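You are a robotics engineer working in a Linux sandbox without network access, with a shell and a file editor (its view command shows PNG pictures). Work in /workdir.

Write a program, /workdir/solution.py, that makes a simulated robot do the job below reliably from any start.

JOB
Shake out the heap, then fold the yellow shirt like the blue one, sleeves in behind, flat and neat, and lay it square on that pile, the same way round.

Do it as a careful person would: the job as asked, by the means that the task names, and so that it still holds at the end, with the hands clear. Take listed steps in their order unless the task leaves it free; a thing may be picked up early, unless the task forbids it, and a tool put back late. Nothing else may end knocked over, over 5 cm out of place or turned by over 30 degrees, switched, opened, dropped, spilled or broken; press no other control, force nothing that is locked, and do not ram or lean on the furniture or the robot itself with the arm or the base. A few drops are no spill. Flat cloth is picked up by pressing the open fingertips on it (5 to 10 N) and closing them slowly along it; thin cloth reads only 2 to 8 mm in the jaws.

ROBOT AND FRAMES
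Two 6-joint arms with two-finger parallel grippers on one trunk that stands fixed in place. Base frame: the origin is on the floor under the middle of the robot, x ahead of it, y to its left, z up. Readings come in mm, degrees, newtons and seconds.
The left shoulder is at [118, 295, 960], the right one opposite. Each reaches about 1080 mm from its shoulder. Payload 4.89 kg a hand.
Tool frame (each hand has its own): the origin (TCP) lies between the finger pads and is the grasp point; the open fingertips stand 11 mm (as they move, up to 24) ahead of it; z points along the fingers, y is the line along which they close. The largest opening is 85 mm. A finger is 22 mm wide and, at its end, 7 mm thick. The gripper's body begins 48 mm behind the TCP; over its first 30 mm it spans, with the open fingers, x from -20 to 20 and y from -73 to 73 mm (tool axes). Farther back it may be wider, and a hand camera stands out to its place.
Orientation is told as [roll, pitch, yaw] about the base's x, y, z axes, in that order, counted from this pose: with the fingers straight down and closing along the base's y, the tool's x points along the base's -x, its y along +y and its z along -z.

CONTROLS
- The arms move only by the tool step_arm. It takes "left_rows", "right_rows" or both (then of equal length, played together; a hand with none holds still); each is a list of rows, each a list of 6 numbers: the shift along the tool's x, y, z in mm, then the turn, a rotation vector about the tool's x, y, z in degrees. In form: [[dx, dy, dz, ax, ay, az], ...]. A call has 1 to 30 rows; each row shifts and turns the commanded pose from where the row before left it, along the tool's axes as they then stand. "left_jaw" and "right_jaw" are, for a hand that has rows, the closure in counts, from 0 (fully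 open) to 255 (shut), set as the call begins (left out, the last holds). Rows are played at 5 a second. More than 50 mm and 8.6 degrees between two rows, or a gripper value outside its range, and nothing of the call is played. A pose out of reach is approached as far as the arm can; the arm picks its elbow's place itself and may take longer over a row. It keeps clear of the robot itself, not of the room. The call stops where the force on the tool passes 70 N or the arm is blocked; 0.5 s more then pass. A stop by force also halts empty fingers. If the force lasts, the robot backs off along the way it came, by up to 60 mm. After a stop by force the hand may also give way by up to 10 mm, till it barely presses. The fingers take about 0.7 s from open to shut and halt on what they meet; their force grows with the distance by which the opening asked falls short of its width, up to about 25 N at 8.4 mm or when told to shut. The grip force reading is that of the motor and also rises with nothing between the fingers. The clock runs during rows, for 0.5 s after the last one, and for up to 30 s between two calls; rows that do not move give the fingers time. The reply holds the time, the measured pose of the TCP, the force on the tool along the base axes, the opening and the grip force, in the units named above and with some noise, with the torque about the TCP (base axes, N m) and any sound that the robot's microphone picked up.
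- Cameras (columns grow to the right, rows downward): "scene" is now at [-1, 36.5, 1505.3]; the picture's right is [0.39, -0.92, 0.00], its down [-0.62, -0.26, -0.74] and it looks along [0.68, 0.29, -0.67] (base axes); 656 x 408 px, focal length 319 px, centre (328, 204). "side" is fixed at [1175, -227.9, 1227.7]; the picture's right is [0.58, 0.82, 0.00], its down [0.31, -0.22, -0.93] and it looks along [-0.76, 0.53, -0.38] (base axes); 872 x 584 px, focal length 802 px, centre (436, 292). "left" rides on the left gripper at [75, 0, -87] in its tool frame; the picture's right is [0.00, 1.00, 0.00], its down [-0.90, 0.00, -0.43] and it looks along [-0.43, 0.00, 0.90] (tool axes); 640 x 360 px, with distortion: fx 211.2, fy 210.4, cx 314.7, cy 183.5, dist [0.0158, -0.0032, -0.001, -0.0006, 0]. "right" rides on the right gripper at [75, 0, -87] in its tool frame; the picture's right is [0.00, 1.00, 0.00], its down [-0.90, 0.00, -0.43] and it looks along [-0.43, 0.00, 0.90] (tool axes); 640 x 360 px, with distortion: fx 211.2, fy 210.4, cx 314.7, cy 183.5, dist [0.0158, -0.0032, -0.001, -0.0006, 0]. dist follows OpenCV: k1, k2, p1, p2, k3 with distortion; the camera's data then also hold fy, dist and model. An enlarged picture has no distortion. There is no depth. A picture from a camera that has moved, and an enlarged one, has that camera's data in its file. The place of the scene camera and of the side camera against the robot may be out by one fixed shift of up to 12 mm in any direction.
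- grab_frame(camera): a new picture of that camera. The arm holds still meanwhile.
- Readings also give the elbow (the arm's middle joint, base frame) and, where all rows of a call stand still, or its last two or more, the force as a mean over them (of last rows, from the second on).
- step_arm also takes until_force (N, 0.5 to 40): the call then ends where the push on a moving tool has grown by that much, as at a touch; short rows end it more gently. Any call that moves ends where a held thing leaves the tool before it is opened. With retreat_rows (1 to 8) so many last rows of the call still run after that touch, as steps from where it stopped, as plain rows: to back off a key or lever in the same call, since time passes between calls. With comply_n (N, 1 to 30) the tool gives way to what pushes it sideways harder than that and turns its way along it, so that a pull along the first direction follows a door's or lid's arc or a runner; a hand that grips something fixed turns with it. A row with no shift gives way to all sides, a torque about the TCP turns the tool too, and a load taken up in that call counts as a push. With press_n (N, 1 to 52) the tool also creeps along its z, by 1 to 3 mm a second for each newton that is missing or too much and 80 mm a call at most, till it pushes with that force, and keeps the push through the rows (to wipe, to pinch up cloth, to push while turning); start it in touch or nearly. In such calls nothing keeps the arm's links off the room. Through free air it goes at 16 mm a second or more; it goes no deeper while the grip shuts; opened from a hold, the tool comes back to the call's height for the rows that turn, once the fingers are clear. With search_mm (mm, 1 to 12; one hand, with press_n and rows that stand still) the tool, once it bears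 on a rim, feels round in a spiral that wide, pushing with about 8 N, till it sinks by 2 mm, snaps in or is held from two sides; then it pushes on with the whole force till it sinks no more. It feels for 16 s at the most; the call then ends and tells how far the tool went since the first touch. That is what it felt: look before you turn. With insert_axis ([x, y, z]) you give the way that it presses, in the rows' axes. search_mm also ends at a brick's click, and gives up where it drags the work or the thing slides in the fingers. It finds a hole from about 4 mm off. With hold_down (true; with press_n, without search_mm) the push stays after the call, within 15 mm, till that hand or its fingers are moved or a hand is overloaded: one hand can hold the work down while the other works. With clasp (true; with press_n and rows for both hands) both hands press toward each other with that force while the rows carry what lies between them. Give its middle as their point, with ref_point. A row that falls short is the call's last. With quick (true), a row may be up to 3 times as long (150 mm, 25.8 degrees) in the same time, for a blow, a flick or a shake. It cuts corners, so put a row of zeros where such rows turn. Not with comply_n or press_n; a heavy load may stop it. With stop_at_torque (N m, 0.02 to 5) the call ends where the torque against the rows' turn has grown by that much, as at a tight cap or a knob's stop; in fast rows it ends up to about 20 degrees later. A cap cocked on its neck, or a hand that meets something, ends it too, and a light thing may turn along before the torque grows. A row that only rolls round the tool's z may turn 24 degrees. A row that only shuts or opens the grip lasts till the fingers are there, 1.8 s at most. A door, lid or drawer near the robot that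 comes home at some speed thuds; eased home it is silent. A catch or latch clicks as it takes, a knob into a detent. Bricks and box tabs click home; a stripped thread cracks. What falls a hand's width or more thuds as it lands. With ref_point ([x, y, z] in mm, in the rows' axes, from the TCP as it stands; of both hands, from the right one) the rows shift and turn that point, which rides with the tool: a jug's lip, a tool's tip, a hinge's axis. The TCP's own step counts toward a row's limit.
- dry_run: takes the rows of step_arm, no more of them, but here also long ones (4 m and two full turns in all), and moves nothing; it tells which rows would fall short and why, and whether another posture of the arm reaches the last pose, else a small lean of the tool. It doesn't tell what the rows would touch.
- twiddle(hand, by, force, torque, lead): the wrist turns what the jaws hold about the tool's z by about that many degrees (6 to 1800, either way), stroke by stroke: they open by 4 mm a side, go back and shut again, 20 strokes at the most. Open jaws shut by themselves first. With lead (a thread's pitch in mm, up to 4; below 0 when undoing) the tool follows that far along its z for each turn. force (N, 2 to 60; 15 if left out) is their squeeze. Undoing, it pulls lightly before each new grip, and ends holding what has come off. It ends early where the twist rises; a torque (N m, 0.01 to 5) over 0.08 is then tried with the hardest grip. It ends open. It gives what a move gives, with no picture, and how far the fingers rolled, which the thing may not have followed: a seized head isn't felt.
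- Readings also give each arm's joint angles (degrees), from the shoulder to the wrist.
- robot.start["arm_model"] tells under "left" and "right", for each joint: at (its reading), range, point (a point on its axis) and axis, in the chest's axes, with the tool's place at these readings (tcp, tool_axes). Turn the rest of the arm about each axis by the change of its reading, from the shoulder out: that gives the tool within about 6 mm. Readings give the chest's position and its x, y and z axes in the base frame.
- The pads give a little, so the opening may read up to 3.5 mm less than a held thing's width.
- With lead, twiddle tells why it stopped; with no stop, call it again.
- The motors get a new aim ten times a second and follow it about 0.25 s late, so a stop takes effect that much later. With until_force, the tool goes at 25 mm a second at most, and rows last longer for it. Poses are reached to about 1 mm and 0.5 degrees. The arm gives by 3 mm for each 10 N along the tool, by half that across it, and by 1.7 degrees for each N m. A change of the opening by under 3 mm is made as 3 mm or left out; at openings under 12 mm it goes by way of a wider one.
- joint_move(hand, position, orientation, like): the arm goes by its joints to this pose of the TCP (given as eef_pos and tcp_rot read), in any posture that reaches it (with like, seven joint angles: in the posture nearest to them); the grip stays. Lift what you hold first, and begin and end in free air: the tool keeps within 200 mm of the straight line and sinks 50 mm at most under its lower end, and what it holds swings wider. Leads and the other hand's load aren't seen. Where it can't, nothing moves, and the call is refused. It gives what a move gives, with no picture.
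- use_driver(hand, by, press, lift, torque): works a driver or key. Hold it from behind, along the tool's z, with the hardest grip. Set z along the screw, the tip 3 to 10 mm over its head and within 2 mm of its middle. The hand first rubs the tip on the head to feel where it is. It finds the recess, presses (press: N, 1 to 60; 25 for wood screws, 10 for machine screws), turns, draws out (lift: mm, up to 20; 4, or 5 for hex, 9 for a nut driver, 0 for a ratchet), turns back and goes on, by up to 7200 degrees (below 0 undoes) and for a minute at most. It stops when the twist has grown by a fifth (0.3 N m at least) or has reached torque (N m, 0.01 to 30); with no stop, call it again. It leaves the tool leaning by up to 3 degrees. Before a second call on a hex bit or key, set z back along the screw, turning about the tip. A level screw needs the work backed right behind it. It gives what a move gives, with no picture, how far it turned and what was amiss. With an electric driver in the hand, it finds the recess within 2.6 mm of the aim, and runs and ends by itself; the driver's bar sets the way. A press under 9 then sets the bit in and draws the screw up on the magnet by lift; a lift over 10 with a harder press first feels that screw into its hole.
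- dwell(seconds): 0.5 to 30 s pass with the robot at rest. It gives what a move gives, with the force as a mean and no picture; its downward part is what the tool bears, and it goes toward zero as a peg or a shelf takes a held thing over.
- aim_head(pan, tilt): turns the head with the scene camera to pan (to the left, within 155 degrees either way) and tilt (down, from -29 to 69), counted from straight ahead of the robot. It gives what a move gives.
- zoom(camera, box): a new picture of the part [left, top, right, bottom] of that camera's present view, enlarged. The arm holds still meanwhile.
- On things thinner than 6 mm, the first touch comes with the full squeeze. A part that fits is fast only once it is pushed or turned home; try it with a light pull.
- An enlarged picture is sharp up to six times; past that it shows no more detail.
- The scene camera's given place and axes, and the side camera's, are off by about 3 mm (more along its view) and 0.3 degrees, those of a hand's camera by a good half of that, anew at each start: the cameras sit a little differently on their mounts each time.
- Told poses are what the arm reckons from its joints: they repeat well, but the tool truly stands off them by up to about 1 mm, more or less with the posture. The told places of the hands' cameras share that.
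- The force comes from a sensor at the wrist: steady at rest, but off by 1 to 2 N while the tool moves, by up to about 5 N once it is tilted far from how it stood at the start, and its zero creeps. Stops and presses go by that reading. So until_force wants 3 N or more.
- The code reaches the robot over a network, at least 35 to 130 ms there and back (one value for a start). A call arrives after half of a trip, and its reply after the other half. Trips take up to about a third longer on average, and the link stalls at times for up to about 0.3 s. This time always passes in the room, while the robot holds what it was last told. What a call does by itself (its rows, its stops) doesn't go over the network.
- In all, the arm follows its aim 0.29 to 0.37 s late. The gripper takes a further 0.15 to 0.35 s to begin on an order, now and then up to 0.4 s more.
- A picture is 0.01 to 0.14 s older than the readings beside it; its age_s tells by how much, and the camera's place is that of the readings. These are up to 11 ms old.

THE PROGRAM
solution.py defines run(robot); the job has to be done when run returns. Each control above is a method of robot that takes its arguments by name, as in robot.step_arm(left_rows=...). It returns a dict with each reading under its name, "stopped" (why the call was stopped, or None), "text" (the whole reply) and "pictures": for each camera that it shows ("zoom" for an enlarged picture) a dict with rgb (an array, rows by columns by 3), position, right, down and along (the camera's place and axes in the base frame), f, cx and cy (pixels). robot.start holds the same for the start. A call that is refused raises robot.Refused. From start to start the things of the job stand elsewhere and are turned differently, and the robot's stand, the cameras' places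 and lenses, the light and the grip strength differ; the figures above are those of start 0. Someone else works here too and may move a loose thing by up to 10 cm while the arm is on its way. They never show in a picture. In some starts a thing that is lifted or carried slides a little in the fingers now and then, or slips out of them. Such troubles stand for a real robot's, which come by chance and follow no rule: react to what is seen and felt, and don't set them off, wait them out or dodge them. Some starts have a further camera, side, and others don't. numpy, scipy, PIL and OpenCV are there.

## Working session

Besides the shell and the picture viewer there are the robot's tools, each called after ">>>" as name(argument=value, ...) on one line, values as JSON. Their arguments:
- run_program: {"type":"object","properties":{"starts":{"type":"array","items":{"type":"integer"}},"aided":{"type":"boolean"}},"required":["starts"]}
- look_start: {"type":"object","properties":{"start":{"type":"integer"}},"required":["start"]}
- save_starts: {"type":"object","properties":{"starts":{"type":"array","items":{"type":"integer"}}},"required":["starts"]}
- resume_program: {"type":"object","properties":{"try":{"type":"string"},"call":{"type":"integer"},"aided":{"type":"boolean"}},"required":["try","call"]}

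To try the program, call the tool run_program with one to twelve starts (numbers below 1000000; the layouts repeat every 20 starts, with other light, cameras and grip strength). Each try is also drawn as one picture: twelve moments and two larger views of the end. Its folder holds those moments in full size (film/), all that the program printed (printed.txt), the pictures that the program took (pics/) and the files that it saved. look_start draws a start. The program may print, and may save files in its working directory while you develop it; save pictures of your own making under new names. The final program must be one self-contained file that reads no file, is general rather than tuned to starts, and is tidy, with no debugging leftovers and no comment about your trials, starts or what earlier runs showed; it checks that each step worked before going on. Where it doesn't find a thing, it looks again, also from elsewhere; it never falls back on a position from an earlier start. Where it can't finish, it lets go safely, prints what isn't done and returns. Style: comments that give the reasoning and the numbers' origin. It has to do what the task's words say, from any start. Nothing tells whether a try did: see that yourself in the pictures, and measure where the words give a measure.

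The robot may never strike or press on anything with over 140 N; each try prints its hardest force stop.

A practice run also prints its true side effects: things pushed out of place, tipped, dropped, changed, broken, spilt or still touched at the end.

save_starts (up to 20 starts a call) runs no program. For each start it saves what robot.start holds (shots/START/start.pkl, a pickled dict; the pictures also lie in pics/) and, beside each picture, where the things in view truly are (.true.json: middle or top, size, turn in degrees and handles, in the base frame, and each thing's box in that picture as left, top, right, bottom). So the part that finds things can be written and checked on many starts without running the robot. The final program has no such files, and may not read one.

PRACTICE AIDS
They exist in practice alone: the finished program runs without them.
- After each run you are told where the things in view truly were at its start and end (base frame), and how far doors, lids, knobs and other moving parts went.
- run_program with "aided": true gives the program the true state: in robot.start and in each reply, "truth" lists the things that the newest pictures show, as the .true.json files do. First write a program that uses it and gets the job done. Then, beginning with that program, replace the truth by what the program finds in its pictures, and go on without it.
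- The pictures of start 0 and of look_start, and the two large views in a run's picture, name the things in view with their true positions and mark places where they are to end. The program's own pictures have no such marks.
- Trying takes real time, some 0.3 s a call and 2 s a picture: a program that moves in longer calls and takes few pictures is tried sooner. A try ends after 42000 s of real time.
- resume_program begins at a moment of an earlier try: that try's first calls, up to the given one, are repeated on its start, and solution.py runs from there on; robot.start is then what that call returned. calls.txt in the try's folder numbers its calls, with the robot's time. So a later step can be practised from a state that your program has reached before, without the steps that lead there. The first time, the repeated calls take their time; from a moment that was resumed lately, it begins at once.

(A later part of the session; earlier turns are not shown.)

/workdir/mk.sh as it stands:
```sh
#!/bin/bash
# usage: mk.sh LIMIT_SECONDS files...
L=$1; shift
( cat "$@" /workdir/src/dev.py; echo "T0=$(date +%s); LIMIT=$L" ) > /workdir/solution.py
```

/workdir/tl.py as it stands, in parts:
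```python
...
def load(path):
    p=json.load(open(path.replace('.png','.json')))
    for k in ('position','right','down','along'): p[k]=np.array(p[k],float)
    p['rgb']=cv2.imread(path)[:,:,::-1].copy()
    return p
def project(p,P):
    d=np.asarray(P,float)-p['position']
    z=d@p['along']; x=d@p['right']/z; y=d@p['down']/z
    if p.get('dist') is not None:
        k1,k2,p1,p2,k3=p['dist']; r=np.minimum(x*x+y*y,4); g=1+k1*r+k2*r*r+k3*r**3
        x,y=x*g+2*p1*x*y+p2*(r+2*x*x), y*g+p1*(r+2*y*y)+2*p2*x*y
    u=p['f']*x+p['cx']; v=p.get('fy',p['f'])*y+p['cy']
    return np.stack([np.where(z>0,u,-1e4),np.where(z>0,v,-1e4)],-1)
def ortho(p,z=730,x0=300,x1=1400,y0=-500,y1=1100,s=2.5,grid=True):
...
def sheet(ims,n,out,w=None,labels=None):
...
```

>>> run_program(starts=[0,13,2,12,3,4,6,7,10,9,11,1], aided=true)

```text
start 0: the program ran to its end; ended at 28 s after 21 calls; force stops 0; side effects: none; picture: runs/009_start0/film.png
truly, at the start (base frame, mm): yellow shirt middle [749.0, 329.0, 753.0], its own corners (two of the hem, then the upper outer ends) [[662.0, 290.0, 732.0], [659.0, 359.0, 733.0], [748.0, 403.0, 743.0], [812.0, 296.0, 735.0]], the middle of its top edge [771.0, 384.0, 732.0], 20% lying open; folded blue shirt middle [675.0, -61.0, 768.0], turned -80.0 degrees; folded white shirt middle [668.0, -57.0, 743.0], turned -82.0 degrees
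truly, at the end (base frame, mm): yellow shirt middle [749.0, 329.0, 753.0], its own corners (two of the hem, then the upper outer ends) [[662.0, 290.0, 732.0], [659.0, 359.0, 733.0], [748.0, 403.0, 743.0], [812.0, 296.0, 735.0]], the middle of its top edge [771.0, 384.0, 732.0], 20% lying open; folded blue shirt middle [675.0, -61.0, 768.0], turned -80.0 degrees; china cabinet right door middle [401.0, -608.0, 1127.0], turned to 0.0 degrees (shut 0.0, open 100.0); folded white shirt middle [668.0, -57.0, 743.0], turned -82.0 degrees
truly, parts that move: china cabinet right door turns from 0 (shut) to 100 (open) degrees: 0 at the start, 0 to 0 on the way, 0 at the end
[729.88, 520.0, [673.1, -62.2, 778.4], 9.09, 170.63, 165.97, 22.6]
[[751.0, 344.5, 754.9], 26844.0, [755.0, 338.9, 754.9], 27.6]

start 13: the program ran to its end; ended at 27 s after 21 calls; force stops 0; side effects: none; picture: runs/009_start13/film.png
truly, at the start (base frame, mm): yellow shirt middle [699.0, 329.0, 753.0], its own corners (two of the hem, then the upper outer ends) [[612.0, 290.0, 732.0], [609.0, 359.0, 733.0], [698.0, 403.0, 743.0], [762.0, 296.0, 735.0]], the middle of its top edge [721.0, 384.0, 732.0], 20% lying open; folded blue shirt middle [754.0, -59.0, 768.0], turned -94.0 degrees; folded white shirt middle [750.0, -64.0, 743.0], turned -97.0 degrees
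truly, at the end (base frame, mm): yellow shirt middle [699.0, 329.0, 753.0], its own corners (two of the hem, then the upper outer ends) [[612.0, 290.0, 732.0], [609.0, 359.0, 733.0], [698.0, 403.0, 743.0], [762.0, 296.0, 735.0]], the middle of its top edge [721.0, 384.0, 732.0], 20% lying open; china cabinet right door middle [351.0, -608.0, 1127.0], turned to 0.0 degrees (shut 0.0, open 100.0)
truly, parts that move: china cabinet right door turns from 0 (shut) to 100 (open) degrees: 0 at the start, 0 to 0 on the way, 0 at the end
[729.96, 475.0, [752.7, -61.9, 780.2], -5.04, 169.69, 167.12, 22.4]
[[714.8, 342.1, 755.0], 26772.0, [710.5, 339.0, 755.0], 27.3]

start 2: the program ran to its end; ended at 28 s after 21 calls; force stops 0; side effects: none; picture: runs/009_start2/film.png
truly, at the start (base frame, mm): yellow shirt middle [694.0, 342.0, 754.0], its own corners (two of the hem, then the upper outer ends) [[681.0, 246.0, 735.0], [606.0, 428.0, 733.0], [670.0, 385.0, 738.0], [749.0, 348.0, 733.0]], the middle of its top edge [628.0, 318.0, 731.0], 20% lying open; folded blue shirt middle [760.0, -40.0, 768.0], turned -74.0 degrees; folded white shirt middle [754.0, -33.0, 743.0], turned -77.0 degrees
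truly, at the end (base frame, mm): yellow shirt middle [694.0, 342.0, 754.0], its own corners (two of the hem, then the upper outer ends) [[681.0, 246.0, 735.0], [606.0, 428.0, 733.0], [670.0, 385.0, 738.0], [749.0, 348.0, 733.0]], the middle of its top edge [628.0, 318.0, 731.0], 20% lying open; china cabinet right door middle [351.0, -608.0, 1127.0], turned to 0.0 degrees (shut 0.0, open 100.0)
truly, parts that move: china cabinet right door turns from 0 (shut) to 100 (open) degrees: 0 at the start, 0 to 0 on the way, 0 at the end
[730.18, 475.0, [755.7, -41.1, 777.2], 14.44, 170.03, 166.92, 23.3]
[[686.2, 355.3, 755.2], 23532.0, [691.6, 354.1, 755.2], 27.4]

start 12: the program ran to its end; ended at 25 s after 21 calls; force stops 0; side effects: none; picture: runs/009_start12/film.png
truly, at the start (base frame, mm): yellow shirt middle [651.0, 311.0, 753.0], its own corners (two of the hem, then the upper outer ends) [[738.0, 350.0, 732.0], [741.0, 281.0, 733.0], [652.0, 237.0, 743.0], [588.0, 344.0, 735.0]], the middle of its top edge [629.0, 256.0, 732.0], 20% lying open; folded blue shirt middle [661.0, -80.0, 768.0], turned -70.0 degrees; folded white shirt middle [655.0, -75.0, 743.0], turned -73.0 degrees
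truly, at the end (base frame, mm): yellow shirt middle [651.0, 311.0, 753.0], its own corners (two of the hem, then the upper outer ends) [[738.0, 350.0, 732.0], [741.0, 281.0, 733.0], [652.0, 237.0, 743.0], [588.0, 344.0, 735.0]], the middle of its top edge [629.0, 256.0, 732.0], 20% lying open; folded blue shirt middle [661.0, -80.0, 768.0], turned -70.0 degrees; folded white shirt middle [655.0, -75.0, 743.0], turned -73.0 degrees
[729.58, 425.0, [660.5, -78.7, 780.5], 19.65, 169.11, 165.88, 20.8]
[[629.5, 302.8, 754.6], 26492.0, [639.4, 301.2, 754.6], 25.0]

start 3: the program ran to its end; ended at 26 s after 21 calls; force stops 0; side effects: none; picture: runs/009_start3/film.png
truly, at the start (base frame, mm): yellow shirt middle [756.0, 347.0, 754.0], its own corners (two of the hem, then the upper outer ends) [[769.0, 444.0, 735.0], [844.0, 262.0, 733.0], [781.0, 305.0, 738.0], [701.0, 342.0, 733.0]], the middle of its top edge [822.0, 371.0, 731.0], 20% lying open; folded blue shirt middle [700.0, -51.0, 768.0], turned -69.0 degrees; folded white shirt middle [694.0, -46.0, 743.0], turned -72.0 degrees
truly, at the end (base frame, mm): yellow shirt middle [756.0, 347.0, 754.0], its own corners (two of the hem, then the upper outer ends) [[769.0, 444.0, 735.0], [844.0, 262.0, 733.0], [781.0, 305.0, 738.0], [701.0, 342.0, 733.0]], the middle of its top edge [822.0, 371.0, 731.0], 20% lying open; china cabinet right door middle [401.0, -608.0, 1127.0], turned to 0.0 degrees (shut 0.0, open 100.0); folded blue shirt middle [700.0, -51.0, 768.0], turned -69.0 degrees; folded white shirt middle [694.0, -46.0, 743.0], turned -72.0 degrees
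truly, parts that move: china cabinet right door turns from 0 (shut) to 100 (open) degrees: 0 at the start, 0 to 0 on the way, 0 at the end
[729.88, 525.0, [698.6, -51.0, 780.1], 19.77, 168.33, 164.01, 21.4]
[[759.4, 333.1, 754.9], 25712.0, [754.2, 340.8, 754.9], 26.2]

start 4: the program ran to its end; ended at 27 s after 21 calls; force stops 0; side effects: none; picture: runs/009_start4/film.png
truly, at the start (base frame, mm): yellow shirt middle [756.0, 297.0, 754.0], its own corners (two of the hem, then the upper outer ends) [[769.0, 394.0, 735.0], [844.0, 212.0, 733.0], [781.0, 255.0, 738.0], [701.0, 292.0, 733.0]], the middle of its top edge [822.0, 321.0, 731.0], 20% lying open; folded blue shirt middle [710.0, -138.0, 768.0], turned -83.0 degrees; folded white shirt middle [703.0, -138.0, 743.0], turned -86.0 degrees
truly, at the end (base frame, mm): yellow shirt middle [756.0, 297.0, 754.0], its own corners (two of the hem, then the upper outer ends) [[769.0, 394.0, 735.0], [844.0, 212.0, 733.0], [781.0, 255.0, 738.0], [701.0, 292.0, 733.0]], the middle of its top edge [822.0, 321.0, 731.0], 20% lying open; folded blue shirt middle [710.0, -138.0, 768.0], turned -83.0 degrees; folded white shirt middle [703.0, -138.0, 743.0], turned -86.0 degrees
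truly, parts that move: china cabinet right door turns from 0 (shut) to 100 (open) degrees: 0 at the start, 0 to 0 on the way, 0 at the end
[730.0, 520.0, [708.5, -138.3, 779.4], 5.71, 167.76, 162.99, 23.3]
[[764.5, 289.8, 755.0], 25856.0, [752.7, 288.2, 755.0], 26.9]

start 6: the program ran to its end; ended at 27 s after 21 calls; force stops 0; side effects: none; picture: runs/009_start6/film.png
truly, at the start (base frame, mm): yellow shirt middle [706.0, 347.0, 754.0], its own corners (two of the hem, then the upper outer ends) [[719.0, 444.0, 735.0], [794.0, 262.0, 733.0], [731.0, 305.0, 738.0], [651.0, 342.0, 733.0]], the middle of its top edge [772.0, 371.0, 731.0], 20% lying open; folded blue shirt middle [758.0, -88.0, 768.0], turned -101.0 degrees; folded white shirt middle [752.0, -91.0, 743.0], turned -104.0 degrees
truly, at the end (base frame, mm): yellow shirt middle [706.0, 347.0, 754.0], its own corners (two of the hem, then the upper outer ends) [[719.0, 444.0, 735.0], [794.0, 262.0, 733.0], [731.0, 305.0, 738.0], [651.0, 342.0, 733.0]], the middle of its top edge [772.0, 371.0, 731.0], 20% lying open; china cabinet right door middle [351.0, -608.0, 1127.0], turned to 0.0 degrees (shut 0.0, open 100.0)
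truly, parts that move: china cabinet right door turns from 0 (shut) to 100 (open) degrees: 0 at the start, 0 to 0 on the way, 0 at the end
[729.4, 475.0, [755.3, -87.4, 779.7], -12.15, 172.69, 169.02, 22.5]
[[706.3, 335.0, 754.4], 22348.0, [705.5, 335.0, 754.4], 26.6]

start 7: the program ran to its end; ended at 28 s after 21 calls; force stops 0; side effects: none; picture: runs/009_start7/film.png
truly, at the start (base frame, mm): yellow shirt middle [756.0, 297.0, 754.0], its own corners (two of the hem, then the upper outer ends) [[769.0, 394.0, 735.0], [844.0, 212.0, 733.0], [781.0, 255.0, 738.0], [701.0, 292.0, 733.0]], the middle of its top edge [822.0, 321.0, 731.0], 20% lying open; folded blue shirt middle [708.0, -86.0, 768.0], turned -70.0 degrees; folded white shirt middle [702.0, -81.0, 743.0], turned -73.0 degrees
truly, at the end (base frame, mm): yellow shirt middle [756.0, 297.0, 754.0], its own corners (two of the hem, then the upper outer ends) [[769.0, 394.0, 735.0], [844.0, 212.0, 733.0], [781.0, 255.0, 738.0], [701.0, 292.0, 733.0]], the middle of its top edge [822.0, 321.0, 731.0], 20% lying open; folded blue shirt middle [708.0, -86.0, 768.0], turned -70.0 degrees; folded white shirt middle [702.0, -81.0, 743.0], turned -73.0 degrees
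truly, parts that move: china cabinet right door turns from 0 (shut) to 100 (open) degrees: 0 at the start, 0 to 0 on the way, 0 at the end
[730.06, 520.0, [704.8, -86.9, 779.9], 18.43, 166.97, 162.54, 22.8]
[[759.3, 291.7, 755.1], 25708.0, [753.3, 286.9, 755.1], 27.8]

start 10: the program ran to its end; ended at 27 s after 21 calls; force stops 0; side effects: none; picture: runs/009_start10/film.png
truly, at the start (base frame, mm): yellow shirt middle [706.0, 348.0, 754.0], its own corners (two of the hem, then the upper outer ends) [[719.0, 444.0, 735.0], [794.0, 262.0, 733.0], [731.0, 305.0, 738.0], [651.0, 342.0, 733.0]], the middle of its top edge [772.0, 372.0, 731.0], 20% lying open; folded blue shirt middle [670.0, -32.0, 768.0], turned -76.0 degrees; folded white shirt middle [664.0, -25.0, 743.0], turned -78.0 degrees
truly, at the end (base frame, mm): yellow shirt middle [706.0, 348.0, 754.0], its own corners (two of the hem, then the upper outer ends) [[719.0, 444.0, 735.0], [794.0, 262.0, 733.0], [731.0, 305.0, 738.0], [651.0, 342.0, 733.0]], the middle of its top edge [772.0, 372.0, 731.0], 20% lying open; china cabinet right door middle [351.0, -608.0, 1127.0], turned to 0.0 degrees (shut 0.0, open 100.0); folded blue shirt middle [670.0, -32.0, 768.0], turned -76.0 degrees; folded white shirt middle [664.0, -25.0, 743.0], turned -78.0 degrees
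truly, parts that move: china cabinet right door turns from 0 (shut) to 100 (open) degrees: 0 at the start, 0 to 0 on the way, 0 at the end
[729.8, 470.0, [671.1, -34.3, 780.6], 13.65, 170.97, 167.25, 21.5]
[[700.2, 332.6, 754.8], 24428.0, [700.8, 340.2, 754.8], 26.8]

start 9: the program ran to its end; ended at 26 s after 21 calls; force stops 0; side effects: none; picture: runs/009_start9/film.png
truly, at the start (base frame, mm): yellow shirt middle [751.0, 361.0, 753.0], its own corners (two of the hem, then the upper outer ends) [[838.0, 400.0, 732.0], [841.0, 331.0, 733.0], [752.0, 287.0, 743.0], [688.0, 394.0, 735.0]], the middle of its top edge [729.0, 306.0, 732.0], 20% lying open
truly, at the end (base frame, mm): yellow shirt middle [751.0, 361.0, 753.0], its own corners (two of the hem, then the upper outer ends) [[838.0, 400.0, 732.0], [841.0, 331.0, 733.0], [752.0, 287.0, 743.0], [688.0, 394.0, 735.0]], the middle of its top edge [729.0, 306.0, 732.0], 20% lying open; china cabinet right door middle [401.0, -608.0, 1127.0], turned to 0.0 degrees (shut 0.0, open 100.0)
truly, parts that move: china cabinet right door turns from 0 (shut) to 100 (open) degrees: 0 at the start, 0 to 0 on the way, 0 at the end
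[729.96, 520.0, [810.3, -73.2, 778.8], 12.09, 170.7, 168.6, 22.6]
[[741.4, 347.9, 755.0], 26200.0, [737.6, 353.1, 755.0], 26.3]

start 11: the program ran to its end; ended at 29 s after 21 calls; force stops 0; side effects: none; picture: runs/009_start11/film.png
truly, at the start (base frame, mm): yellow shirt middle [814.0, -187.0, 754.0], its own corners (two of the hem, then the upper outer ends) [[716.0, -180.0, 735.0], [894.0, -94.0, 733.0], [855.0, -160.0, 739.0], [822.0, -241.0, 733.0]], the middle of its top edge [786.0, -123.0, 731.0], 20% lying open; china cabinet left door middle [675.0, -708.0, 1127.0], turned to 0.0 degrees (shut 0.0, open 100.0); china cabinet right door middle [251.0, -708.0, 1127.0], turned to 0.0 degrees (shut 0.0, open 100.0); coffee cup middle [546.0, -783.0, 825.0], turned -177.0 degrees; folded blue shirt middle [539.0, -173.0, 768.0], turned -104.0 degrees; folded white shirt middle [531.0, -177.0, 743.0], turned -107.0 degrees; coffee cup middle [681.0, -783.0, 825.0], turned -177.0 degrees
truly, at the end (base frame, mm): yellow shirt middle [814.0, -187.0, 754.0], its own corners (two of the hem, then the upper outer ends) [[716.0, -180.0, 735.0], [894.0, -94.0, 733.0], [855.0, -160.0, 739.0], [822.0, -241.0, 733.0]], the middle of its top edge [786.0, -123.0, 731.0], 20% lying open; folded blue shirt middle [539.0, -173.0, 768.0], turned -104.0 degrees; folded white shirt middle [531.0, -177.0, 743.0], turned -107.0 degrees
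truly, parts that move: china cabinet left door turns from 0 (shut) to 100 (open) degrees: 0 at the start, 0 to 0 on the way, 0 at the end; china cabinet right door turns from 0 (shut) to 100 (open) degrees: 0 at the start, 0 to 0 on the way, 0 at the end
[730.28, 375.0, [538.7, -172.6, 779.3], -14.04, 173.17, 170.26, 24.8]
[[819.4, -186.8, 755.3], 24316.0, [816.6, -189.4, 755.3], 28.5]

start 1: the program ran to its end; ended at 28 s after 21 calls; force stops 0; side effects: none; picture: runs/009_start1/film.png
truly, at the start (base frame, mm): yellow shirt middle [694.0, 342.0, 754.0], its own corners (two of the hem, then the upper outer ends) [[681.0, 246.0, 735.0], [606.0, 428.0, 733.0], [670.0, 385.0, 738.0], [749.0, 348.0, 733.0]], the middle of its top edge [628.0, 318.0, 731.0], 20% lying open; folded blue shirt middle [657.0, -83.0, 768.0], turned -97.0 degrees; folded white shirt middle [652.0, -87.0, 743.0], turned -100.0 degrees
truly, at the end (base frame, mm): yellow shirt middle [694.0, 342.0, 754.0], its own corners (two of the hem, then the upper outer ends) [[681.0, 246.0, 735.0], [606.0, 428.0, 733.0], [670.0, 385.0, 738.0], [749.0, 348.0, 733.0]], the middle of its top edge [628.0, 318.0, 731.0], 20% lying open; china cabinet right door middle [351.0, -608.0, 1127.0], turned to 0.0 degrees (shut 0.0, open 100.0); folded blue shirt middle [657.0, -83.0, 768.0], turned -97.0 degrees; folded white shirt middle [652.0, -87.0, 743.0], turned -100.0 degrees
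truly, parts that move: china cabinet right door turns from 0 (shut) to 100 (open) degrees: 0 at the start, 0 to 0 on the way, 0 at the end
[729.6, 470.0, [655.7, -83.7, 780.3], -7.5, 168.65, 163.59, 22.9]
[[689.8, 357.0, 754.6], 23404.0, [692.6, 355.6, 754.6], 27.4]
```

```bash
cd /workdir && ls runs/009_start0/pics | head -30 && grep survey runs/009_start0/log.txt | tail -2 && cat tl.py | head -70
```

```text
000_left.json
000_left.png
000_right.json
000_right.png
000_scene.json
000_scene.png
000_side.json
000_side.png
003_scene.json
003_scene.png
005_left.json
005_left.png
007_scene.json
007_scene.png
009_scene.json
009_scene.png
014_right.json
014_right.png
019_right.json
019_right.png
021_scene.json
021_scene.png
023_left.json
023_left.png
#17 survey>find_pile>look_down grab  {'camera': 'right'} t=None real=63 
survey 729.88 520.0 [673.1, -62.2, 778.4] 9.09 170.63 165.97 {'name': 'folded blue shirt', 'centre': [675.0, -61.0, 768.0], 'size': [184.0, 183.0, 26.0], 'yaw': -80.0, 'tilt': 0, 'foot_top_z': [756.0, 781.0]}
import cv2, numpy as np, json, pickle, glob, os
def load(path):
    p=json.load(open(path.replace('.png','.json')))
    for k in ('position','right','down','along'): p[k]=np.array(p[k],float)
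    p['rgb']=cv2.imread(path)[:,:,::-1].copy()
    return p
def project(p,P):
    d=np.asarray(P,float)-p['position']
    z=d@p['along']; x=d@p['right']/z; y=d@p['down']/z
    if p.get('dist') is not None:
        k1,k2,p1,p2,k3=p['dist']; r=np.minimum(x*x+y*y,4); g=1+k1*r+k2*r*r+k3*r**3
        x,y=x*g+2*p1*x*y+p2*(r+2*x*x), y*g+p1*(r+2*y*y)+2*p2*x*y
    u=p['f']*x+p['cx']; v=p.get('fy',p['f'])*y+p['cy']
    return np.stack([np.where(z>0,u,-1e4),np.where(z>0,v,-1e4)],-1)
def ortho(p,z=730,x0=300,x1=1400,y0=-500,y1=1100,s=2.5,grid=True):
    xs=np.arange(x1,x0,-s); ys=np.arange(y1,y0,-s)
    X,Y=np.meshgrid(xs,ys,indexing='ij')
    uv=project(p,np.stack([X,Y,X*0+z],-1)).astype(np.float32)
    im=cv2.remap(np.ascontiguousarray(p['rgb'][:,:,::-1]),uv[...,0],uv[...,1],cv2.INTER_LINEAR)
    if grid:
        for x in range(int(np.ceil(x0/100))*100,x1,100):
            for y in range(int(np.ceil(y0/100))*100,y1,100):
                cv2.drawMarker(im,(int((y1-y)/s),int((x1-x)/s)),(255,255,255),0,4)
            cv2.putText(im,str(x),(0,int((x1-x)/s)),0,.35,(0,255,255))
        for y in range(int(np.ceil(y0/100))*100,y1,100): cv2.putText(im,str(y),(int((y1-y)/s)-10,im.shape[0]-3),0,.35,(0,255,255))
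    return im
def sheet(ims,n,out,w=None,labels=None):
    if w: ims=[cv2.resize(i,(w,int(i.shape[0]*w/i.shape[1])),interpolation=cv2.INTER_AREA) for i in ims]
    H=max(i.shape[0] for i in ims); W=max(i.shape[1] for i in ims)
    r=(len(ims)+n-1)//n; S=np.zeros((r*H,n*W,3),np.uint8)
    for k,i in enumerate(ims):
        S[k//n*H:k//n*H+i.shape[0],k%n*W:k%n*W+i.shape[1]]=i
        if labels: cv2.putText(S,str(labels[k]),(k%n*W+30,k//n*H+16),0,.55,(0,0,255),2)
    cv2.imwrite(out,S)
```

```bash
cd /workdir && python3 -c "
from tl import *
p=load('runs/009_start0/pics/019_right.png'); q=load('runs/009_start0/pics/021_scene.png'); s=load('runs/009_start0/pics/000_side.png')
ims=[ortho(v,781,540,810,-195,75,.6) for v in (p,q,s)]
uv=project(s,np.array([675,-61,760.])); u,v=uv.astype(int)
c=cv2.resize(s['rgb'][max(v-130,0):v+130,max(u-170,0):u+170,::-1],None,fx=1.3,fy=1.3)
sheet(ims+[c],2,'v/a.png')
"
```

```text
(no output)
```

View /workdir/v/a.png

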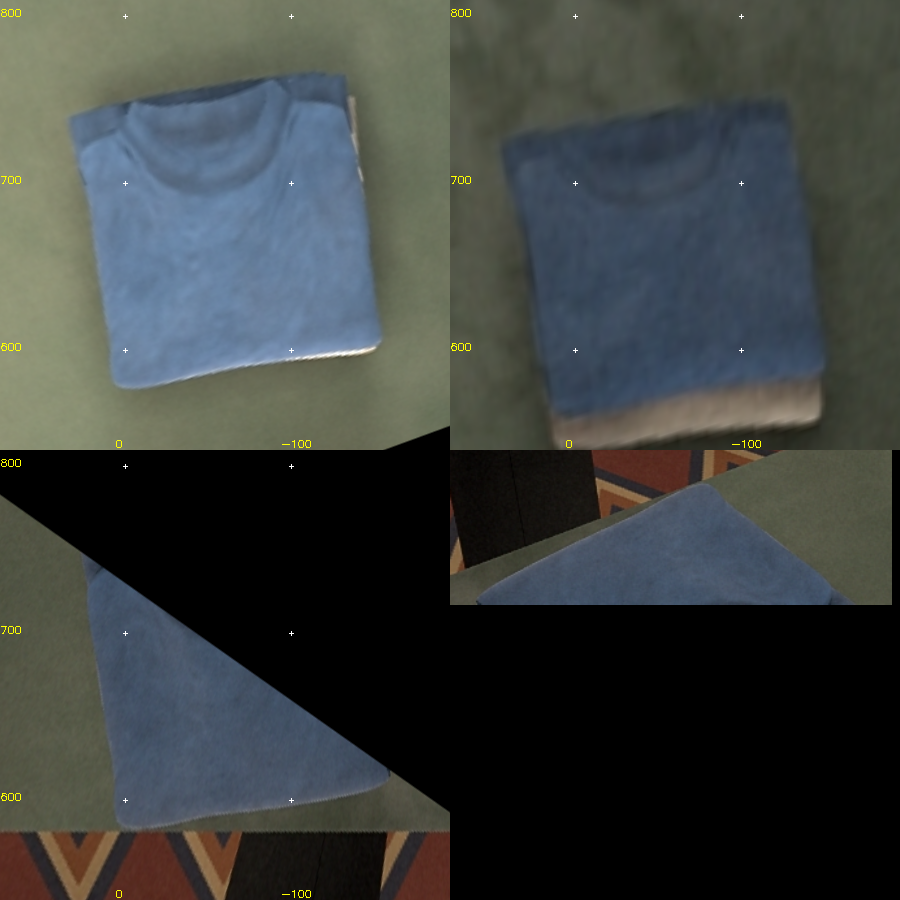

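```bash
cd /workdir && ./mk.sh 8400 src/a_core.py src/b_see.py src/c_job.py exp/e4.py
```

```text
(no output)
```

>>> run_program(starts=[0,13,2,12,3,4,6,7,10,9,11,1], aided=true)

```text
start 0: the program ran to its end; ended at 166 s after 93 calls; force stops 0; side effects: none; picture: runs/010_start0/film.png
truly, at the start (base frame, mm): yellow shirt middle [749.0, 329.0, 753.0], its own corners (two of the hem, then the upper outer ends) [[662.0, 290.0, 732.0], [659.0, 359.0, 733.0], [748.0, 403.0, 743.0], [812.0, 296.0, 735.0]], the middle of its top edge [771.0, 384.0, 732.0], 20% lying open; folded blue shirt middle [675.0, -61.0, 768.0], turned -80.0 degrees; folded white shirt middle [668.0, -57.0, 743.0], turned -82.0 degrees
truly, at the end (base frame, mm): yellow shirt middle [855.0, 187.0, 744.0], its own corners (two of the hem, then the upper outer ends) [[865.0, 235.0, 753.0], [852.0, 182.0, 752.0], [772.0, 112.0, 773.0], [765.0, 257.0, 746.0]], the middle of its top edge [698.0, 203.0, 733.0], 40% lying open; folded blue shirt middle [675.0, -61.0, 768.0], turned -80.0 degrees; china cabinet right door middle [401.0, -608.0, 1127.0], turned to 0.0 degrees (shut 0.0, open 100.0); folded white shirt middle [668.0, -57.0, 743.0], turned -82.0 degrees
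truly, parts that move: china cabinet right door turns from 0 (shut) to 100 (open) degrees: 0 at the start, 0 to 0 on the way, 0 at the end
flat 119.0

start 13: the program ran to its end; ended at 175 s after 90 calls; force stops 0; side effects: none; picture: runs/010_start13/film.png
truly, at the start (base frame, mm): yellow shirt middle [699.0, 329.0, 753.0], its own corners (two of the hem, then the upper outer ends) [[612.0, 290.0, 732.0], [609.0, 359.0, 733.0], [698.0, 403.0, 743.0], [762.0, 296.0, 735.0]], the middle of its top edge [721.0, 384.0, 732.0], 20% lying open; folded blue shirt middle [754.0, -59.0, 768.0], turned -94.0 degrees; folded white shirt middle [750.0, -64.0, 743.0], turned -97.0 degrees
truly, at the end (base frame, mm): yellow shirt middle [862.0, 185.0, 743.0], its own corners (two of the hem, then the upper outer ends) [[917.0, 225.0, 740.0], [853.0, 157.0, 760.0], [793.0, 157.0, 735.0], [762.0, 249.0, 737.0]], the middle of its top edge [691.0, 229.0, 732.0], 42% lying open; china cabinet right door middle [351.0, -608.0, 1127.0], turned to 0.0 degrees (shut 0.0, open 100.0)
truly, parts that move: china cabinet right door turns from 0 (shut) to 100 (open) degrees: 0 at the start, 0 to 0 on the way, 0 at the end
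flat 128.6

start 2: the program ran to its end; ended at 181 s after 102 calls; force stops 0; side effects: none; picture: runs/010_start2/film.png
truly, at the start (base frame, mm): yellow shirt middle [694.0, 342.0, 754.0], its own corners (two of the hem, then the upper outer ends) [[681.0, 246.0, 735.0], [606.0, 428.0, 733.0], [670.0, 385.0, 738.0], [749.0, 348.0, 733.0]], the middle of its top edge [628.0, 318.0, 731.0], 20% lying open; folded blue shirt middle [760.0, -40.0, 768.0], turned -74.0 degrees; folded white shirt middle [754.0, -33.0, 743.0], turned -77.0 degrees
truly, at the end (base frame, mm): yellow shirt middle [807.0, 242.0, 744.0], its own corners (two of the hem, then the upper outer ends) [[835.0, 273.0, 765.0], [783.0, 213.0, 751.0], [755.0, 295.0, 742.0], [730.0, 267.0, 742.0]], the middle of its top edge [639.0, 295.0, 732.0], 37% lying open; china cabinet right door middle [351.0, -608.0, 1127.0], turned to 0.0 degrees (shut 0.0, open 100.0)
truly, parts that move: china cabinet right door turns from 0 (shut) to 100 (open) degrees: 0 at the start, 0 to 0 on the way, 0 at the end
flat 123.0

start 12: the program ran to its end; ended at 172 s after 99 calls; force stops 0; side effects: none; picture: runs/010_start12/film.png
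truly, at the start (base frame, mm): yellow shirt middle [651.0, 311.0, 753.0], its own corners (two of the hem, then the upper outer ends) [[738.0, 350.0, 732.0], [741.0, 281.0, 733.0], [652.0, 237.0, 743.0], [588.0, 344.0, 735.0]], the middle of its top edge [629.0, 256.0, 732.0], 20% lying open; folded blue shirt middle [661.0, -80.0, 768.0], turned -70.0 degrees; folded white shirt middle [655.0, -75.0, 743.0], turned -73.0 degrees
truly, at the end (base frame, mm): yellow shirt middle [822.0, 180.0, 744.0], its own corners (two of the hem, then the upper outer ends) [[850.0, 197.0, 772.0], [828.0, 156.0, 741.0], [706.0, 210.0, 737.0], [740.0, 191.0, 746.0]], the middle of its top edge [651.0, 230.0, 732.0], 39% lying open; folded blue shirt middle [667.0, -97.0, 768.0], turned -92.0 degrees; folded white shirt middle [659.0, -127.0, 743.0], turned -92.0 degrees
flat 117.6

start 3: the program ran to its end; ended at 165 s after 88 calls; force stops 0; side effects: none; picture: runs/010_start3/film.png
truly, at the start (base frame, mm): yellow shirt middle [756.0, 347.0, 754.0], its own corners (two of the hem, then the upper outer ends) [[769.0, 444.0, 735.0], [844.0, 262.0, 733.0], [781.0, 305.0, 738.0], [701.0, 342.0, 733.0]], the middle of its top edge [822.0, 371.0, 731.0], 20% lying open; folded blue shirt middle [700.0, -51.0, 768.0], turned -69.0 degrees; folded white shirt middle [694.0, -46.0, 743.0], turned -72.0 degrees
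truly, at the end (base frame, mm): yellow shirt middle [878.0, 213.0, 743.0], its own corners (two of the hem, then the upper outer ends) [[894.0, 240.0, 758.0], [881.0, 176.0, 735.0], [790.0, 223.0, 738.0], [799.0, 311.0, 756.0]], the middle of its top edge [711.0, 262.0, 734.0], 42% lying open; china cabinet right door middle [401.0, -608.0, 1127.0], turned to 0.0 degrees (shut 0.0, open 100.0); folded blue shirt middle [700.0, -51.0, 768.0], turned -69.0 degrees; folded white shirt middle [694.0, -46.0, 743.0], turned -72.0 degrees
truly, parts that move: china cabinet right door turns from 0 (shut) to 100 (open) degrees: 0 at the start, 0 to 0 on the way, 0 at the end
flat 117.8

start 4: the program ran to its end; ended at 178 s after 102 calls; force stops 0; side effects: none; picture: runs/010_start4/film.png
truly, at the start (base frame, mm): yellow shirt middle [756.0, 297.0, 754.0], its own corners (two of the hem, then the upper outer ends) [[769.0, 394.0, 735.0], [844.0, 212.0, 733.0], [781.0, 255.0, 738.0], [701.0, 292.0, 733.0]], the middle of its top edge [822.0, 321.0, 731.0], 20% lying open; folded blue shirt middle [710.0, -138.0, 768.0], turned -83.0 degrees; folded white shirt middle [703.0, -138.0, 743.0], turned -86.0 degrees
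truly, at the end (base frame, mm): yellow shirt middle [844.0, 108.0, 756.0], its own corners (two of the hem, then the upper outer ends) [[835.0, 146.0, 788.0], [831.0, 82.0, 768.0], [845.0, 71.0, 771.0], [747.0, 122.0, 740.0]], the middle of its top edge [863.0, 190.0, 769.0], 19% lying open; folded blue shirt middle [710.0, -138.0, 768.0], turned -83.0 degrees; folded white shirt middle [703.0, -138.0, 743.0], turned -86.0 degrees
truly, parts that move: china cabinet right door turns from 0 (shut) to 100 (open) degrees: 0 at the start, 0 to 0 on the way, 0 at the end
flat 118.3

start 6: the program ran to its end; ended at 161 s after 91 calls; force stops 0; side effects: none; picture: runs/010_start6/film.png
truly, at the start (base frame, mm): yellow shirt middle [706.0, 347.0, 754.0], its own corners (two of the hem, then the upper outer ends) [[719.0, 444.0, 735.0], [794.0, 262.0, 733.0], [731.0, 305.0, 738.0], [651.0, 342.0, 733.0]], the middle of its top edge [772.0, 371.0, 731.0], 20% lying open; folded blue shirt middle [758.0, -88.0, 768.0], turned -101.0 degrees; folded white shirt middle [752.0, -91.0, 743.0], turned -104.0 degrees
truly, at the end (base frame, mm): yellow shirt middle [859.0, 149.0, 741.0], its own corners (two of the hem, then the upper outer ends) [[886.0, 171.0, 766.0], [861.0, 97.0, 740.0], [795.0, 215.0, 738.0], [753.0, 211.0, 746.0]], the middle of its top edge [675.0, 213.0, 732.0], 44% lying open; china cabinet right door middle [351.0, -608.0, 1127.0], turned to 0.0 degrees (shut 0.0, open 100.0)
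truly, parts that move: china cabinet right door turns from 0 (shut) to 100 (open) degrees: 0 at the start, 0 to 0 on the way, 0 at the end
flat 114.5

start 7: the program ran to its end; ended at 177 s after 95 calls; force stops 0; side effects: none; picture: runs/010_start7/film.png
truly, at the start (base frame, mm): yellow shirt middle [756.0, 297.0, 754.0], its own corners (two of the hem, then the upper outer ends) [[769.0, 394.0, 735.0], [844.0, 212.0, 733.0], [781.0, 255.0, 738.0], [701.0, 292.0, 733.0]], the middle of its top edge [822.0, 321.0, 731.0], 20% lying open; folded blue shirt middle [708.0, -86.0, 768.0], turned -70.0 degrees; folded white shirt middle [702.0, -81.0, 743.0], turned -73.0 degrees
truly, at the end (base frame, mm): yellow shirt middle [847.0, 180.0, 741.0], its own corners (two of the hem, then the upper outer ends) [[858.0, 203.0, 766.0], [837.0, 146.0, 749.0], [714.0, 175.0, 735.0], [764.0, 282.0, 740.0]], the middle of its top edge [686.0, 240.0, 732.0], 45% lying open; folded blue shirt middle [708.0, -86.0, 768.0], turned -70.0 degrees; folded white shirt middle [702.0, -81.0, 743.0], turned -73.0 degrees
truly, parts that move: china cabinet right door turns from 0 (shut) to 100 (open) degrees: 0 at the start, 0 to 0 on the way, 0 at the end
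flat 131.5

start 10: the program ran to its end; ended at 175 s after 97 calls; force stops 0; side effects: none; picture: runs/010_start10/film.png
truly, at the start (base frame, mm): yellow shirt middle [706.0, 348.0, 754.0], its own corners (two of the hem, then the upper outer ends) [[719.0, 444.0, 735.0], [794.0, 262.0, 733.0], [731.0, 305.0, 738.0], [651.0, 342.0, 733.0]], the middle of its top edge [772.0, 372.0, 731.0], 20% lying open; folded blue shirt middle [670.0, -32.0, 768.0], turned -76.0 degrees; folded white shirt middle [664.0, -25.0, 743.0], turned -78.0 degrees
truly, at the end (base frame, mm): yellow shirt middle [839.0, 208.0, 742.0], its own corners (two of the hem, then the upper outer ends) [[879.0, 234.0, 766.0], [836.0, 182.0, 743.0], [735.0, 209.0, 774.0], [778.0, 324.0, 758.0]], the middle of its top edge [680.0, 297.0, 732.0], 45% lying open; china cabinet right door middle [351.0, -608.0, 1127.0], turned to 0.0 degrees (shut 0.0, open 100.0); folded blue shirt middle [670.0, -32.0, 768.0], turned -76.0 degrees; folded white shirt middle [664.0, -25.0, 743.0], turned -78.0 degrees
truly, parts that move: china cabinet right door turns from 0 (shut) to 100 (open) degrees: 0 at the start, 0 to 0 on the way, 0 at the end
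flat 109.9

start 9: the program ran to its end; ended at 146 s after 82 calls; force stops 0; side effects: none; picture: runs/010_start9/film.png
truly, at the start (base frame, mm): yellow shirt middle [751.0, 361.0, 753.0], its own corners (two of the hem, then the upper outer ends) [[838.0, 400.0, 732.0], [841.0, 331.0, 733.0], [752.0, 287.0, 743.0], [688.0, 394.0, 735.0]], the middle of its top edge [729.0, 306.0, 732.0], 20% lying open
truly, at the end (base frame, mm): yellow shirt middle [806.0, 228.0, 752.0], its own corners (two of the hem, then the upper outer ends) [[823.0, 240.0, 775.0], [772.0, 272.0, 744.0], [811.0, 114.0, 738.0], [814.0, 245.0, 790.0]], the middle of its top edge [767.0, 122.0, 754.0], 20% lying open; china cabinet right door middle [401.0, -608.0, 1127.0], turned to 0.0 degrees (shut 0.0, open 100.0)
truly, parts that move: china cabinet right door turns from 0 (shut) to 100 (open) degrees: 0 at the start, 0 to 0 on the way, 0 at the end
flat 115.9
, None, out, keepdims, initial, where)
ValueError: zero-size array to reduction operation maximum which has no identity

start 11: the program ran to its end; ended at 136 s after 77 calls; force stops 0; side effects: none; picture: runs/010_start11/film.png
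truly, at the start (base frame, mm): yellow shirt middle [814.0, -187.0, 754.0], its own corners (two of the hem, then the upper outer ends) [[716.0, -180.0, 735.0], [894.0, -94.0, 733.0], [855.0, -160.0, 739.0], [822.0, -241.0, 733.0]], the middle of its top edge [786.0, -123.0, 731.0], 20% lying open; china cabinet left door middle [675.0, -708.0, 1127.0], turned to 0.0 degrees (shut 0.0, open 100.0); china cabinet right door middle [251.0, -708.0, 1127.0], turned to 0.0 degrees (shut 0.0, open 100.0); coffee cup middle [546.0, -783.0, 825.0], turned -177.0 degrees; folded blue shirt middle [539.0, -173.0, 768.0], turned -104.0 degrees; folded white shirt middle [531.0, -177.0, 743.0], turned -107.0 degrees; coffee cup middle [681.0, -783.0, 825.0], turned -177.0 degrees
truly, at the end (base frame, mm): yellow shirt middle [788.0, 81.0, 744.0], its own corners (two of the hem, then the upper outer ends) [[795.0, 65.0, 752.0], [795.0, 29.0, 737.0], [719.0, 121.0, 752.0], [688.0, 129.0, 742.0]], the middle of its top edge [622.0, 114.0, 734.0], 39% lying open; folded blue shirt middle [539.0, -173.0, 768.0], turned -104.0 degrees; folded white shirt middle [531.0, -177.0, 743.0], turned -107.0 degrees
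truly, parts that move: china cabinet left door turns from 0 (shut) to 100 (open) degrees: 0 at the start, 0 to 0 on the way, 0 at the end; china cabinet right door turns from 0 (shut) to 100 (open) degrees: 0 at the start, 0 to 0 on the way, 0 at the end
flat 100.6

start 1: the program ran to its end; ended at 86 s after 46 calls; force stops 0; side effects: none; picture: runs/010_start1/film.png
truly, at the start (base frame, mm): yellow shirt middle [694.0, 342.0, 754.0], its own corners (two of the hem, then the upper outer ends) [[681.0, 246.0, 735.0], [606.0, 428.0, 733.0], [670.0, 385.0, 738.0], [749.0, 348.0, 733.0]], the middle of its top edge [628.0, 318.0, 731.0], 20% lying open; folded blue shirt middle [657.0, -83.0, 768.0], turned -97.0 degrees; folded white shirt middle [652.0, -87.0, 743.0], turned -100.0 degrees
truly, at the end (base frame, mm): yellow shirt middle [789.0, 298.0, 740.0], its own corners (two of the hem, then the upper outer ends) [[776.0, -13.0, 756.0], [928.0, 609.0, 732.0], [727.0, 472.0, 731.0], [751.0, 162.0, 731.0]], the middle of its top edge [686.0, 309.0, 733.0], 47% lying open; china cabinet right door middle [351.0, -608.0, 1127.0], turned to 0.0 degrees (shut 0.0, open 100.0); folded blue shirt middle [657.0, -83.0, 768.0], turned -97.0 degrees; folded white shirt middle [652.0, -87.0, 743.0], turned -100.0 degrees
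truly, parts that move: china cabinet right door turns from 0 (shut) to 100 (open) degrees: 0 at the start, 0 to 0 on the way, 0 at the end
_hem
    raise Setback("the hem did not come to lie straight")
<run_path>.Setback: the hem did not come to lie straight
```

```bash
cd /workdir && for s in 0 13 2 12 3 4 6 7 10 9 11 1; do echo "== $s"; grep -E "^(VAR|span|hem|hang|place|frame|cuff|tuck)" runs/010_start$s/log.txt | cut -c1-170; tail -2 runs/010_start$s/log.txt | grep -o "real=[0-9]*"; done
```

```text
== 0
VAR {'fast': 0, 'reach': 1.0}
span 702.33
hem [648.0, 216.0, 731.9] [645.3, 463.3, 731.9] 247.35
hang 453 375 4320
hem [816.0, 160.0, 731.9] [557.3, 163.3, 731.9] 258.69
hang 411 318 0
place 724.0 [[964.7, 170.0, 729.9], -20.0]
frame [965.1, 161.3, 729.9] -21.2 -9.32 4.52 254.72
cuff [612.0, 210.0, 740.0] [353.57, -52.61] [619.5, 194.8, 731.9] 143.5
cuff [681.0, 470.0, 734.0] [357.06, 216.37] [688.3, 453.5, 731.9] 130.4
tuck 22 -1 134.0
real=5417
== 13
VAR {'fast': 1, 'reach': 0.9, 'tilt': 0}
span 697.96
hem [646.7, 214.1, 732.1] [646.0, 460.1, 732.1] 246.0
hang 396 345 4374
hem [789.3, 156.1, 732.1] [538.7, 160.1, 732.1] 250.7
hang 387 300 0
place -56.0 [[975.0, 160.0, 730.1], -20.0]
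frame [983.8, 152.9, 730.1] -19.71 -4.63 2.04 262.0
cuff [596.0, 167.0, 739.0] [375.2, -101.48] [613.4, 155.8, 732.1] 154.48
cuff [694.0, 429.0, 732.0] [357.74, 177.71] [706.1, 416.9, 732.1] 133.17
tuck 22 -1 134.0
real=5733
== 2
VAR {'fast': 1, 'reach': 1.0, 'first': 'hem'}
span 696.38
hem [642.0, 231.0, 732.2] [638.0, 487.0, 732.2] 256.03
hang 489 363 4653
hem [794.0, 181.0, 732.2] [532.0, 191.0, 732.2] 262.19
hang 396 303 0
place 130.0 [[906.5, 220.0, 730.2], -20.0]
frame [911.9, 208.5, 730.2] -19.54 0.77 2.88 250.01
tuck 22 -1 131.88
cuff [539.0, 218.0, 743.0] [353.6, -121.47] [557.5, 216.3, 732.2] 167.96
cuff [617.0, 435.0, 737.0] [354.54, 109.13] [636.6, 437.9, 732.2] 164.33
tuck 22 -1 128.0
real=5796
== 12
VAR {'fast': 0, 'reach': 0.9, 'first': 'pit'}
span 714.4
hem [636.0, 197.1, 731.8] [632.0, 448.4, 731.8] 251.37
hang 492 492 4716
hem [787.3, 145.1, 731.8] [528.0, 141.1, 731.8] 259.36
hang 390 312 0
place -581.0 [[930.1, 170.0, 729.8], -20.0]
frame [951.9, 151.1, 729.8] -13.08 9.36 -9.51 249.15
tuck 195 -1 175.69
cuff [578.0, 199.0, 734.0] [370.5, -65.02] [583.2, 178.1, 731.8] 164.58
cuff [713.0, 386.0, 733.0] [302.59, 155.39] [711.5, 382.9, 731.8] 136.22
tuck 22 -1 120.0
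real=5659
== 3
VAR {'fast': 1, 'tip_parity': 0}
span 712.69
hem [671.0, 230.1, 731.7] [673.0, 482.1, 731.7] 252.01
hang 396 324 3789
hem [828.3, 172.1, 731.7] [561.0, 178.8, 731.7] 267.42
hang 417 294 0
place 1050.0 [[977.6, 200.0, 729.7], -20.0]
frame [998.9, 177.7, 729.7] -20.76 -8.48 8.02 252.69
cuff [643.0, 176.0, 732.0] [342.93, -105.73] [659.1, 184.0, 731.7] 179.68
cuff [700.0, 490.0, 732.0] [372.83, 212.0] [702.8, 471.2, 731.7] 129.22
tuck 22 -1 134.0
real=5407
== 4
VAR {'fast': 0, 'tip_parity': 1, 'first': 'hem'}
span 709.59
hem [690.0, 148.0, 732.1] [690.0, 402.0, 732.1] 254.0
hang 456 360 4347
hem [808.0, 80.0, 732.1] [564.7, 95.3, 732.1] 243.82
hang 384 321 0
place 393.0 [[935.4, 90.0, 730.1], -20.0]
frame [944.3, 78.3, 730.1] -19.55 5.99 -3.53 253.34
tuck 22 -1 132.26
cuff [626.0, 44.0, 735.0] [279.42, -153.08] [628.3, 49.2, 732.1] 223.8
cuff [642.0, 297.0, 735.0] [364.14, 85.85] [654.4, 310.3, 732.1] 167.18
tuck 22 -1 132.0
real=5882
== 6
VAR {'fast': 1, 'tip_parity': 1, 'reach': 1.08}
span 711.24
hem [628.0, 177.2, 731.4] [618.7, 424.5, 731.4] 247.51
hang 471 378 4671
hem [775.3, 103.8, 731.4] [542.0, 112.5, 731.4] 233.49
hang 429 318 0
place 334.0 [[970.0, 120.0, 729.4], -20.0]
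frame [996.2, 104.1, 729.4] -19.03 3.07 -2.65 236.03
cuff [549.0, 89.0, 738.0] [412.54, -170.76] [567.4, 98.8, 731.4] 187.6
cuff [671.0, 435.0, 737.0] [421.8, 196.0] [674.6, 412.5, 731.4] 134.09
tuck 22 -1 124.0
real=5317
== 7
VAR {'fast': 0, 'tip_parity': 0, 'reach': 0.95}
span 715.73
hem [664.7, 185.0, 732.1] [662.0, 441.0, 732.1] 256.01
hang 405 339 3978
hem [820.0, 129.7, 732.1] [560.0, 139.0, 732.1] 260.17
hang 405 303 0
place 634.0 [[959.4, 160.0, 730.1], -20.0]
frame [968.3, 142.6, 730.1] -18.97 3.88 -4.67 258.71
cuff [554.0, 112.0, 737.0] [375.12, -174.29] [570.6, 110.6, 732.1] 164.89
cuff [677.0, 415.0, 735.0] [370.56, 152.7] [694.4, 412.5, 732.1] 158.81
tuck 22 -1 130.0
real=5576
== 10
VAR {'fast': 1, 'tip_parity': 0, 'first': 'pit'}
span 707.56
hem [642.0, 249.6, 732.0] [640.0, 503.6, 732.0] 254.01
hang 477 381 4662
hem [790.0, 183.6, 732.0] [534.0, 191.6, 732.0] 256.12
hang 432 303 0
place 547.0 [[934.1, 170.0, 730.0], -30.0]
frame [952.5, 152.5, 730.0] -32.5 0.07 -5.72 244.23
tuck 195 -1 167.39
cuff [600.0, 232.0, 735.0] [339.93, -116.87] [613.3, 216.3, 732.0] 183.08
cuff [714.0, 503.0, 736.0] [389.62, 172.9] [721.7, 487.1, 732.0] 134.87
tuck 22 -1 122.0
real=5584
== 9
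VAR {'fast': 0, 'tip_parity': 1, 'reach': 1.08}
span 700.23
hem [662.7, 202.4, 732.1] [664.0, 454.4, 732.1] 252.0
hang 450 369 4959
hem [816.0, 150.4, 732.1] [560.7, 146.4, 732.1] 255.36
hang 360 303 0
place 244.0 [[915.9, 200.0, 730.1], -20.0]
frame [922.1, 187.8, 730.1] -24.44 -11.51 0.29 258.11
cuff [560.0, 165.0, 736.0] [338.41, -131.15] [578.4, 163.8, 732.1] 190.58
cuff [721.0, 385.0, 733.0] [251.19, 127.14] [721.0, 385.1, 732.1] 105.88
== 11
VAR {'fast': 1, 'reach': 0.95}
span 706.47
hem [658.0, 168.0, 732.3] [657.3, 386.7, 732.3] 218.67
hang 429 360 0
place -747.0 [[906.2, 50.0, 730.3], -20.0]
frame [912.5, 39.2, 730.3] -19.1 6.01 -13.92 212.03
cuff [527.0, 39.0, 736.0] [356.45, -135.09] [534.8, 56.5, 732.3] 174.39
cuff [636.0, 240.0, 732.0] [333.49, 92.4] [646.0, 255.7, 732.3] 139.51
tuck 22 -1 100.0
real=4528
== 1
VAR {'fast': 0, 'tip_parity': 1, 'tilt': 0}
span 689.59
hem [742.7, 114.4, 731.9] [759.3, 529.1, 731.9] 415.0
```

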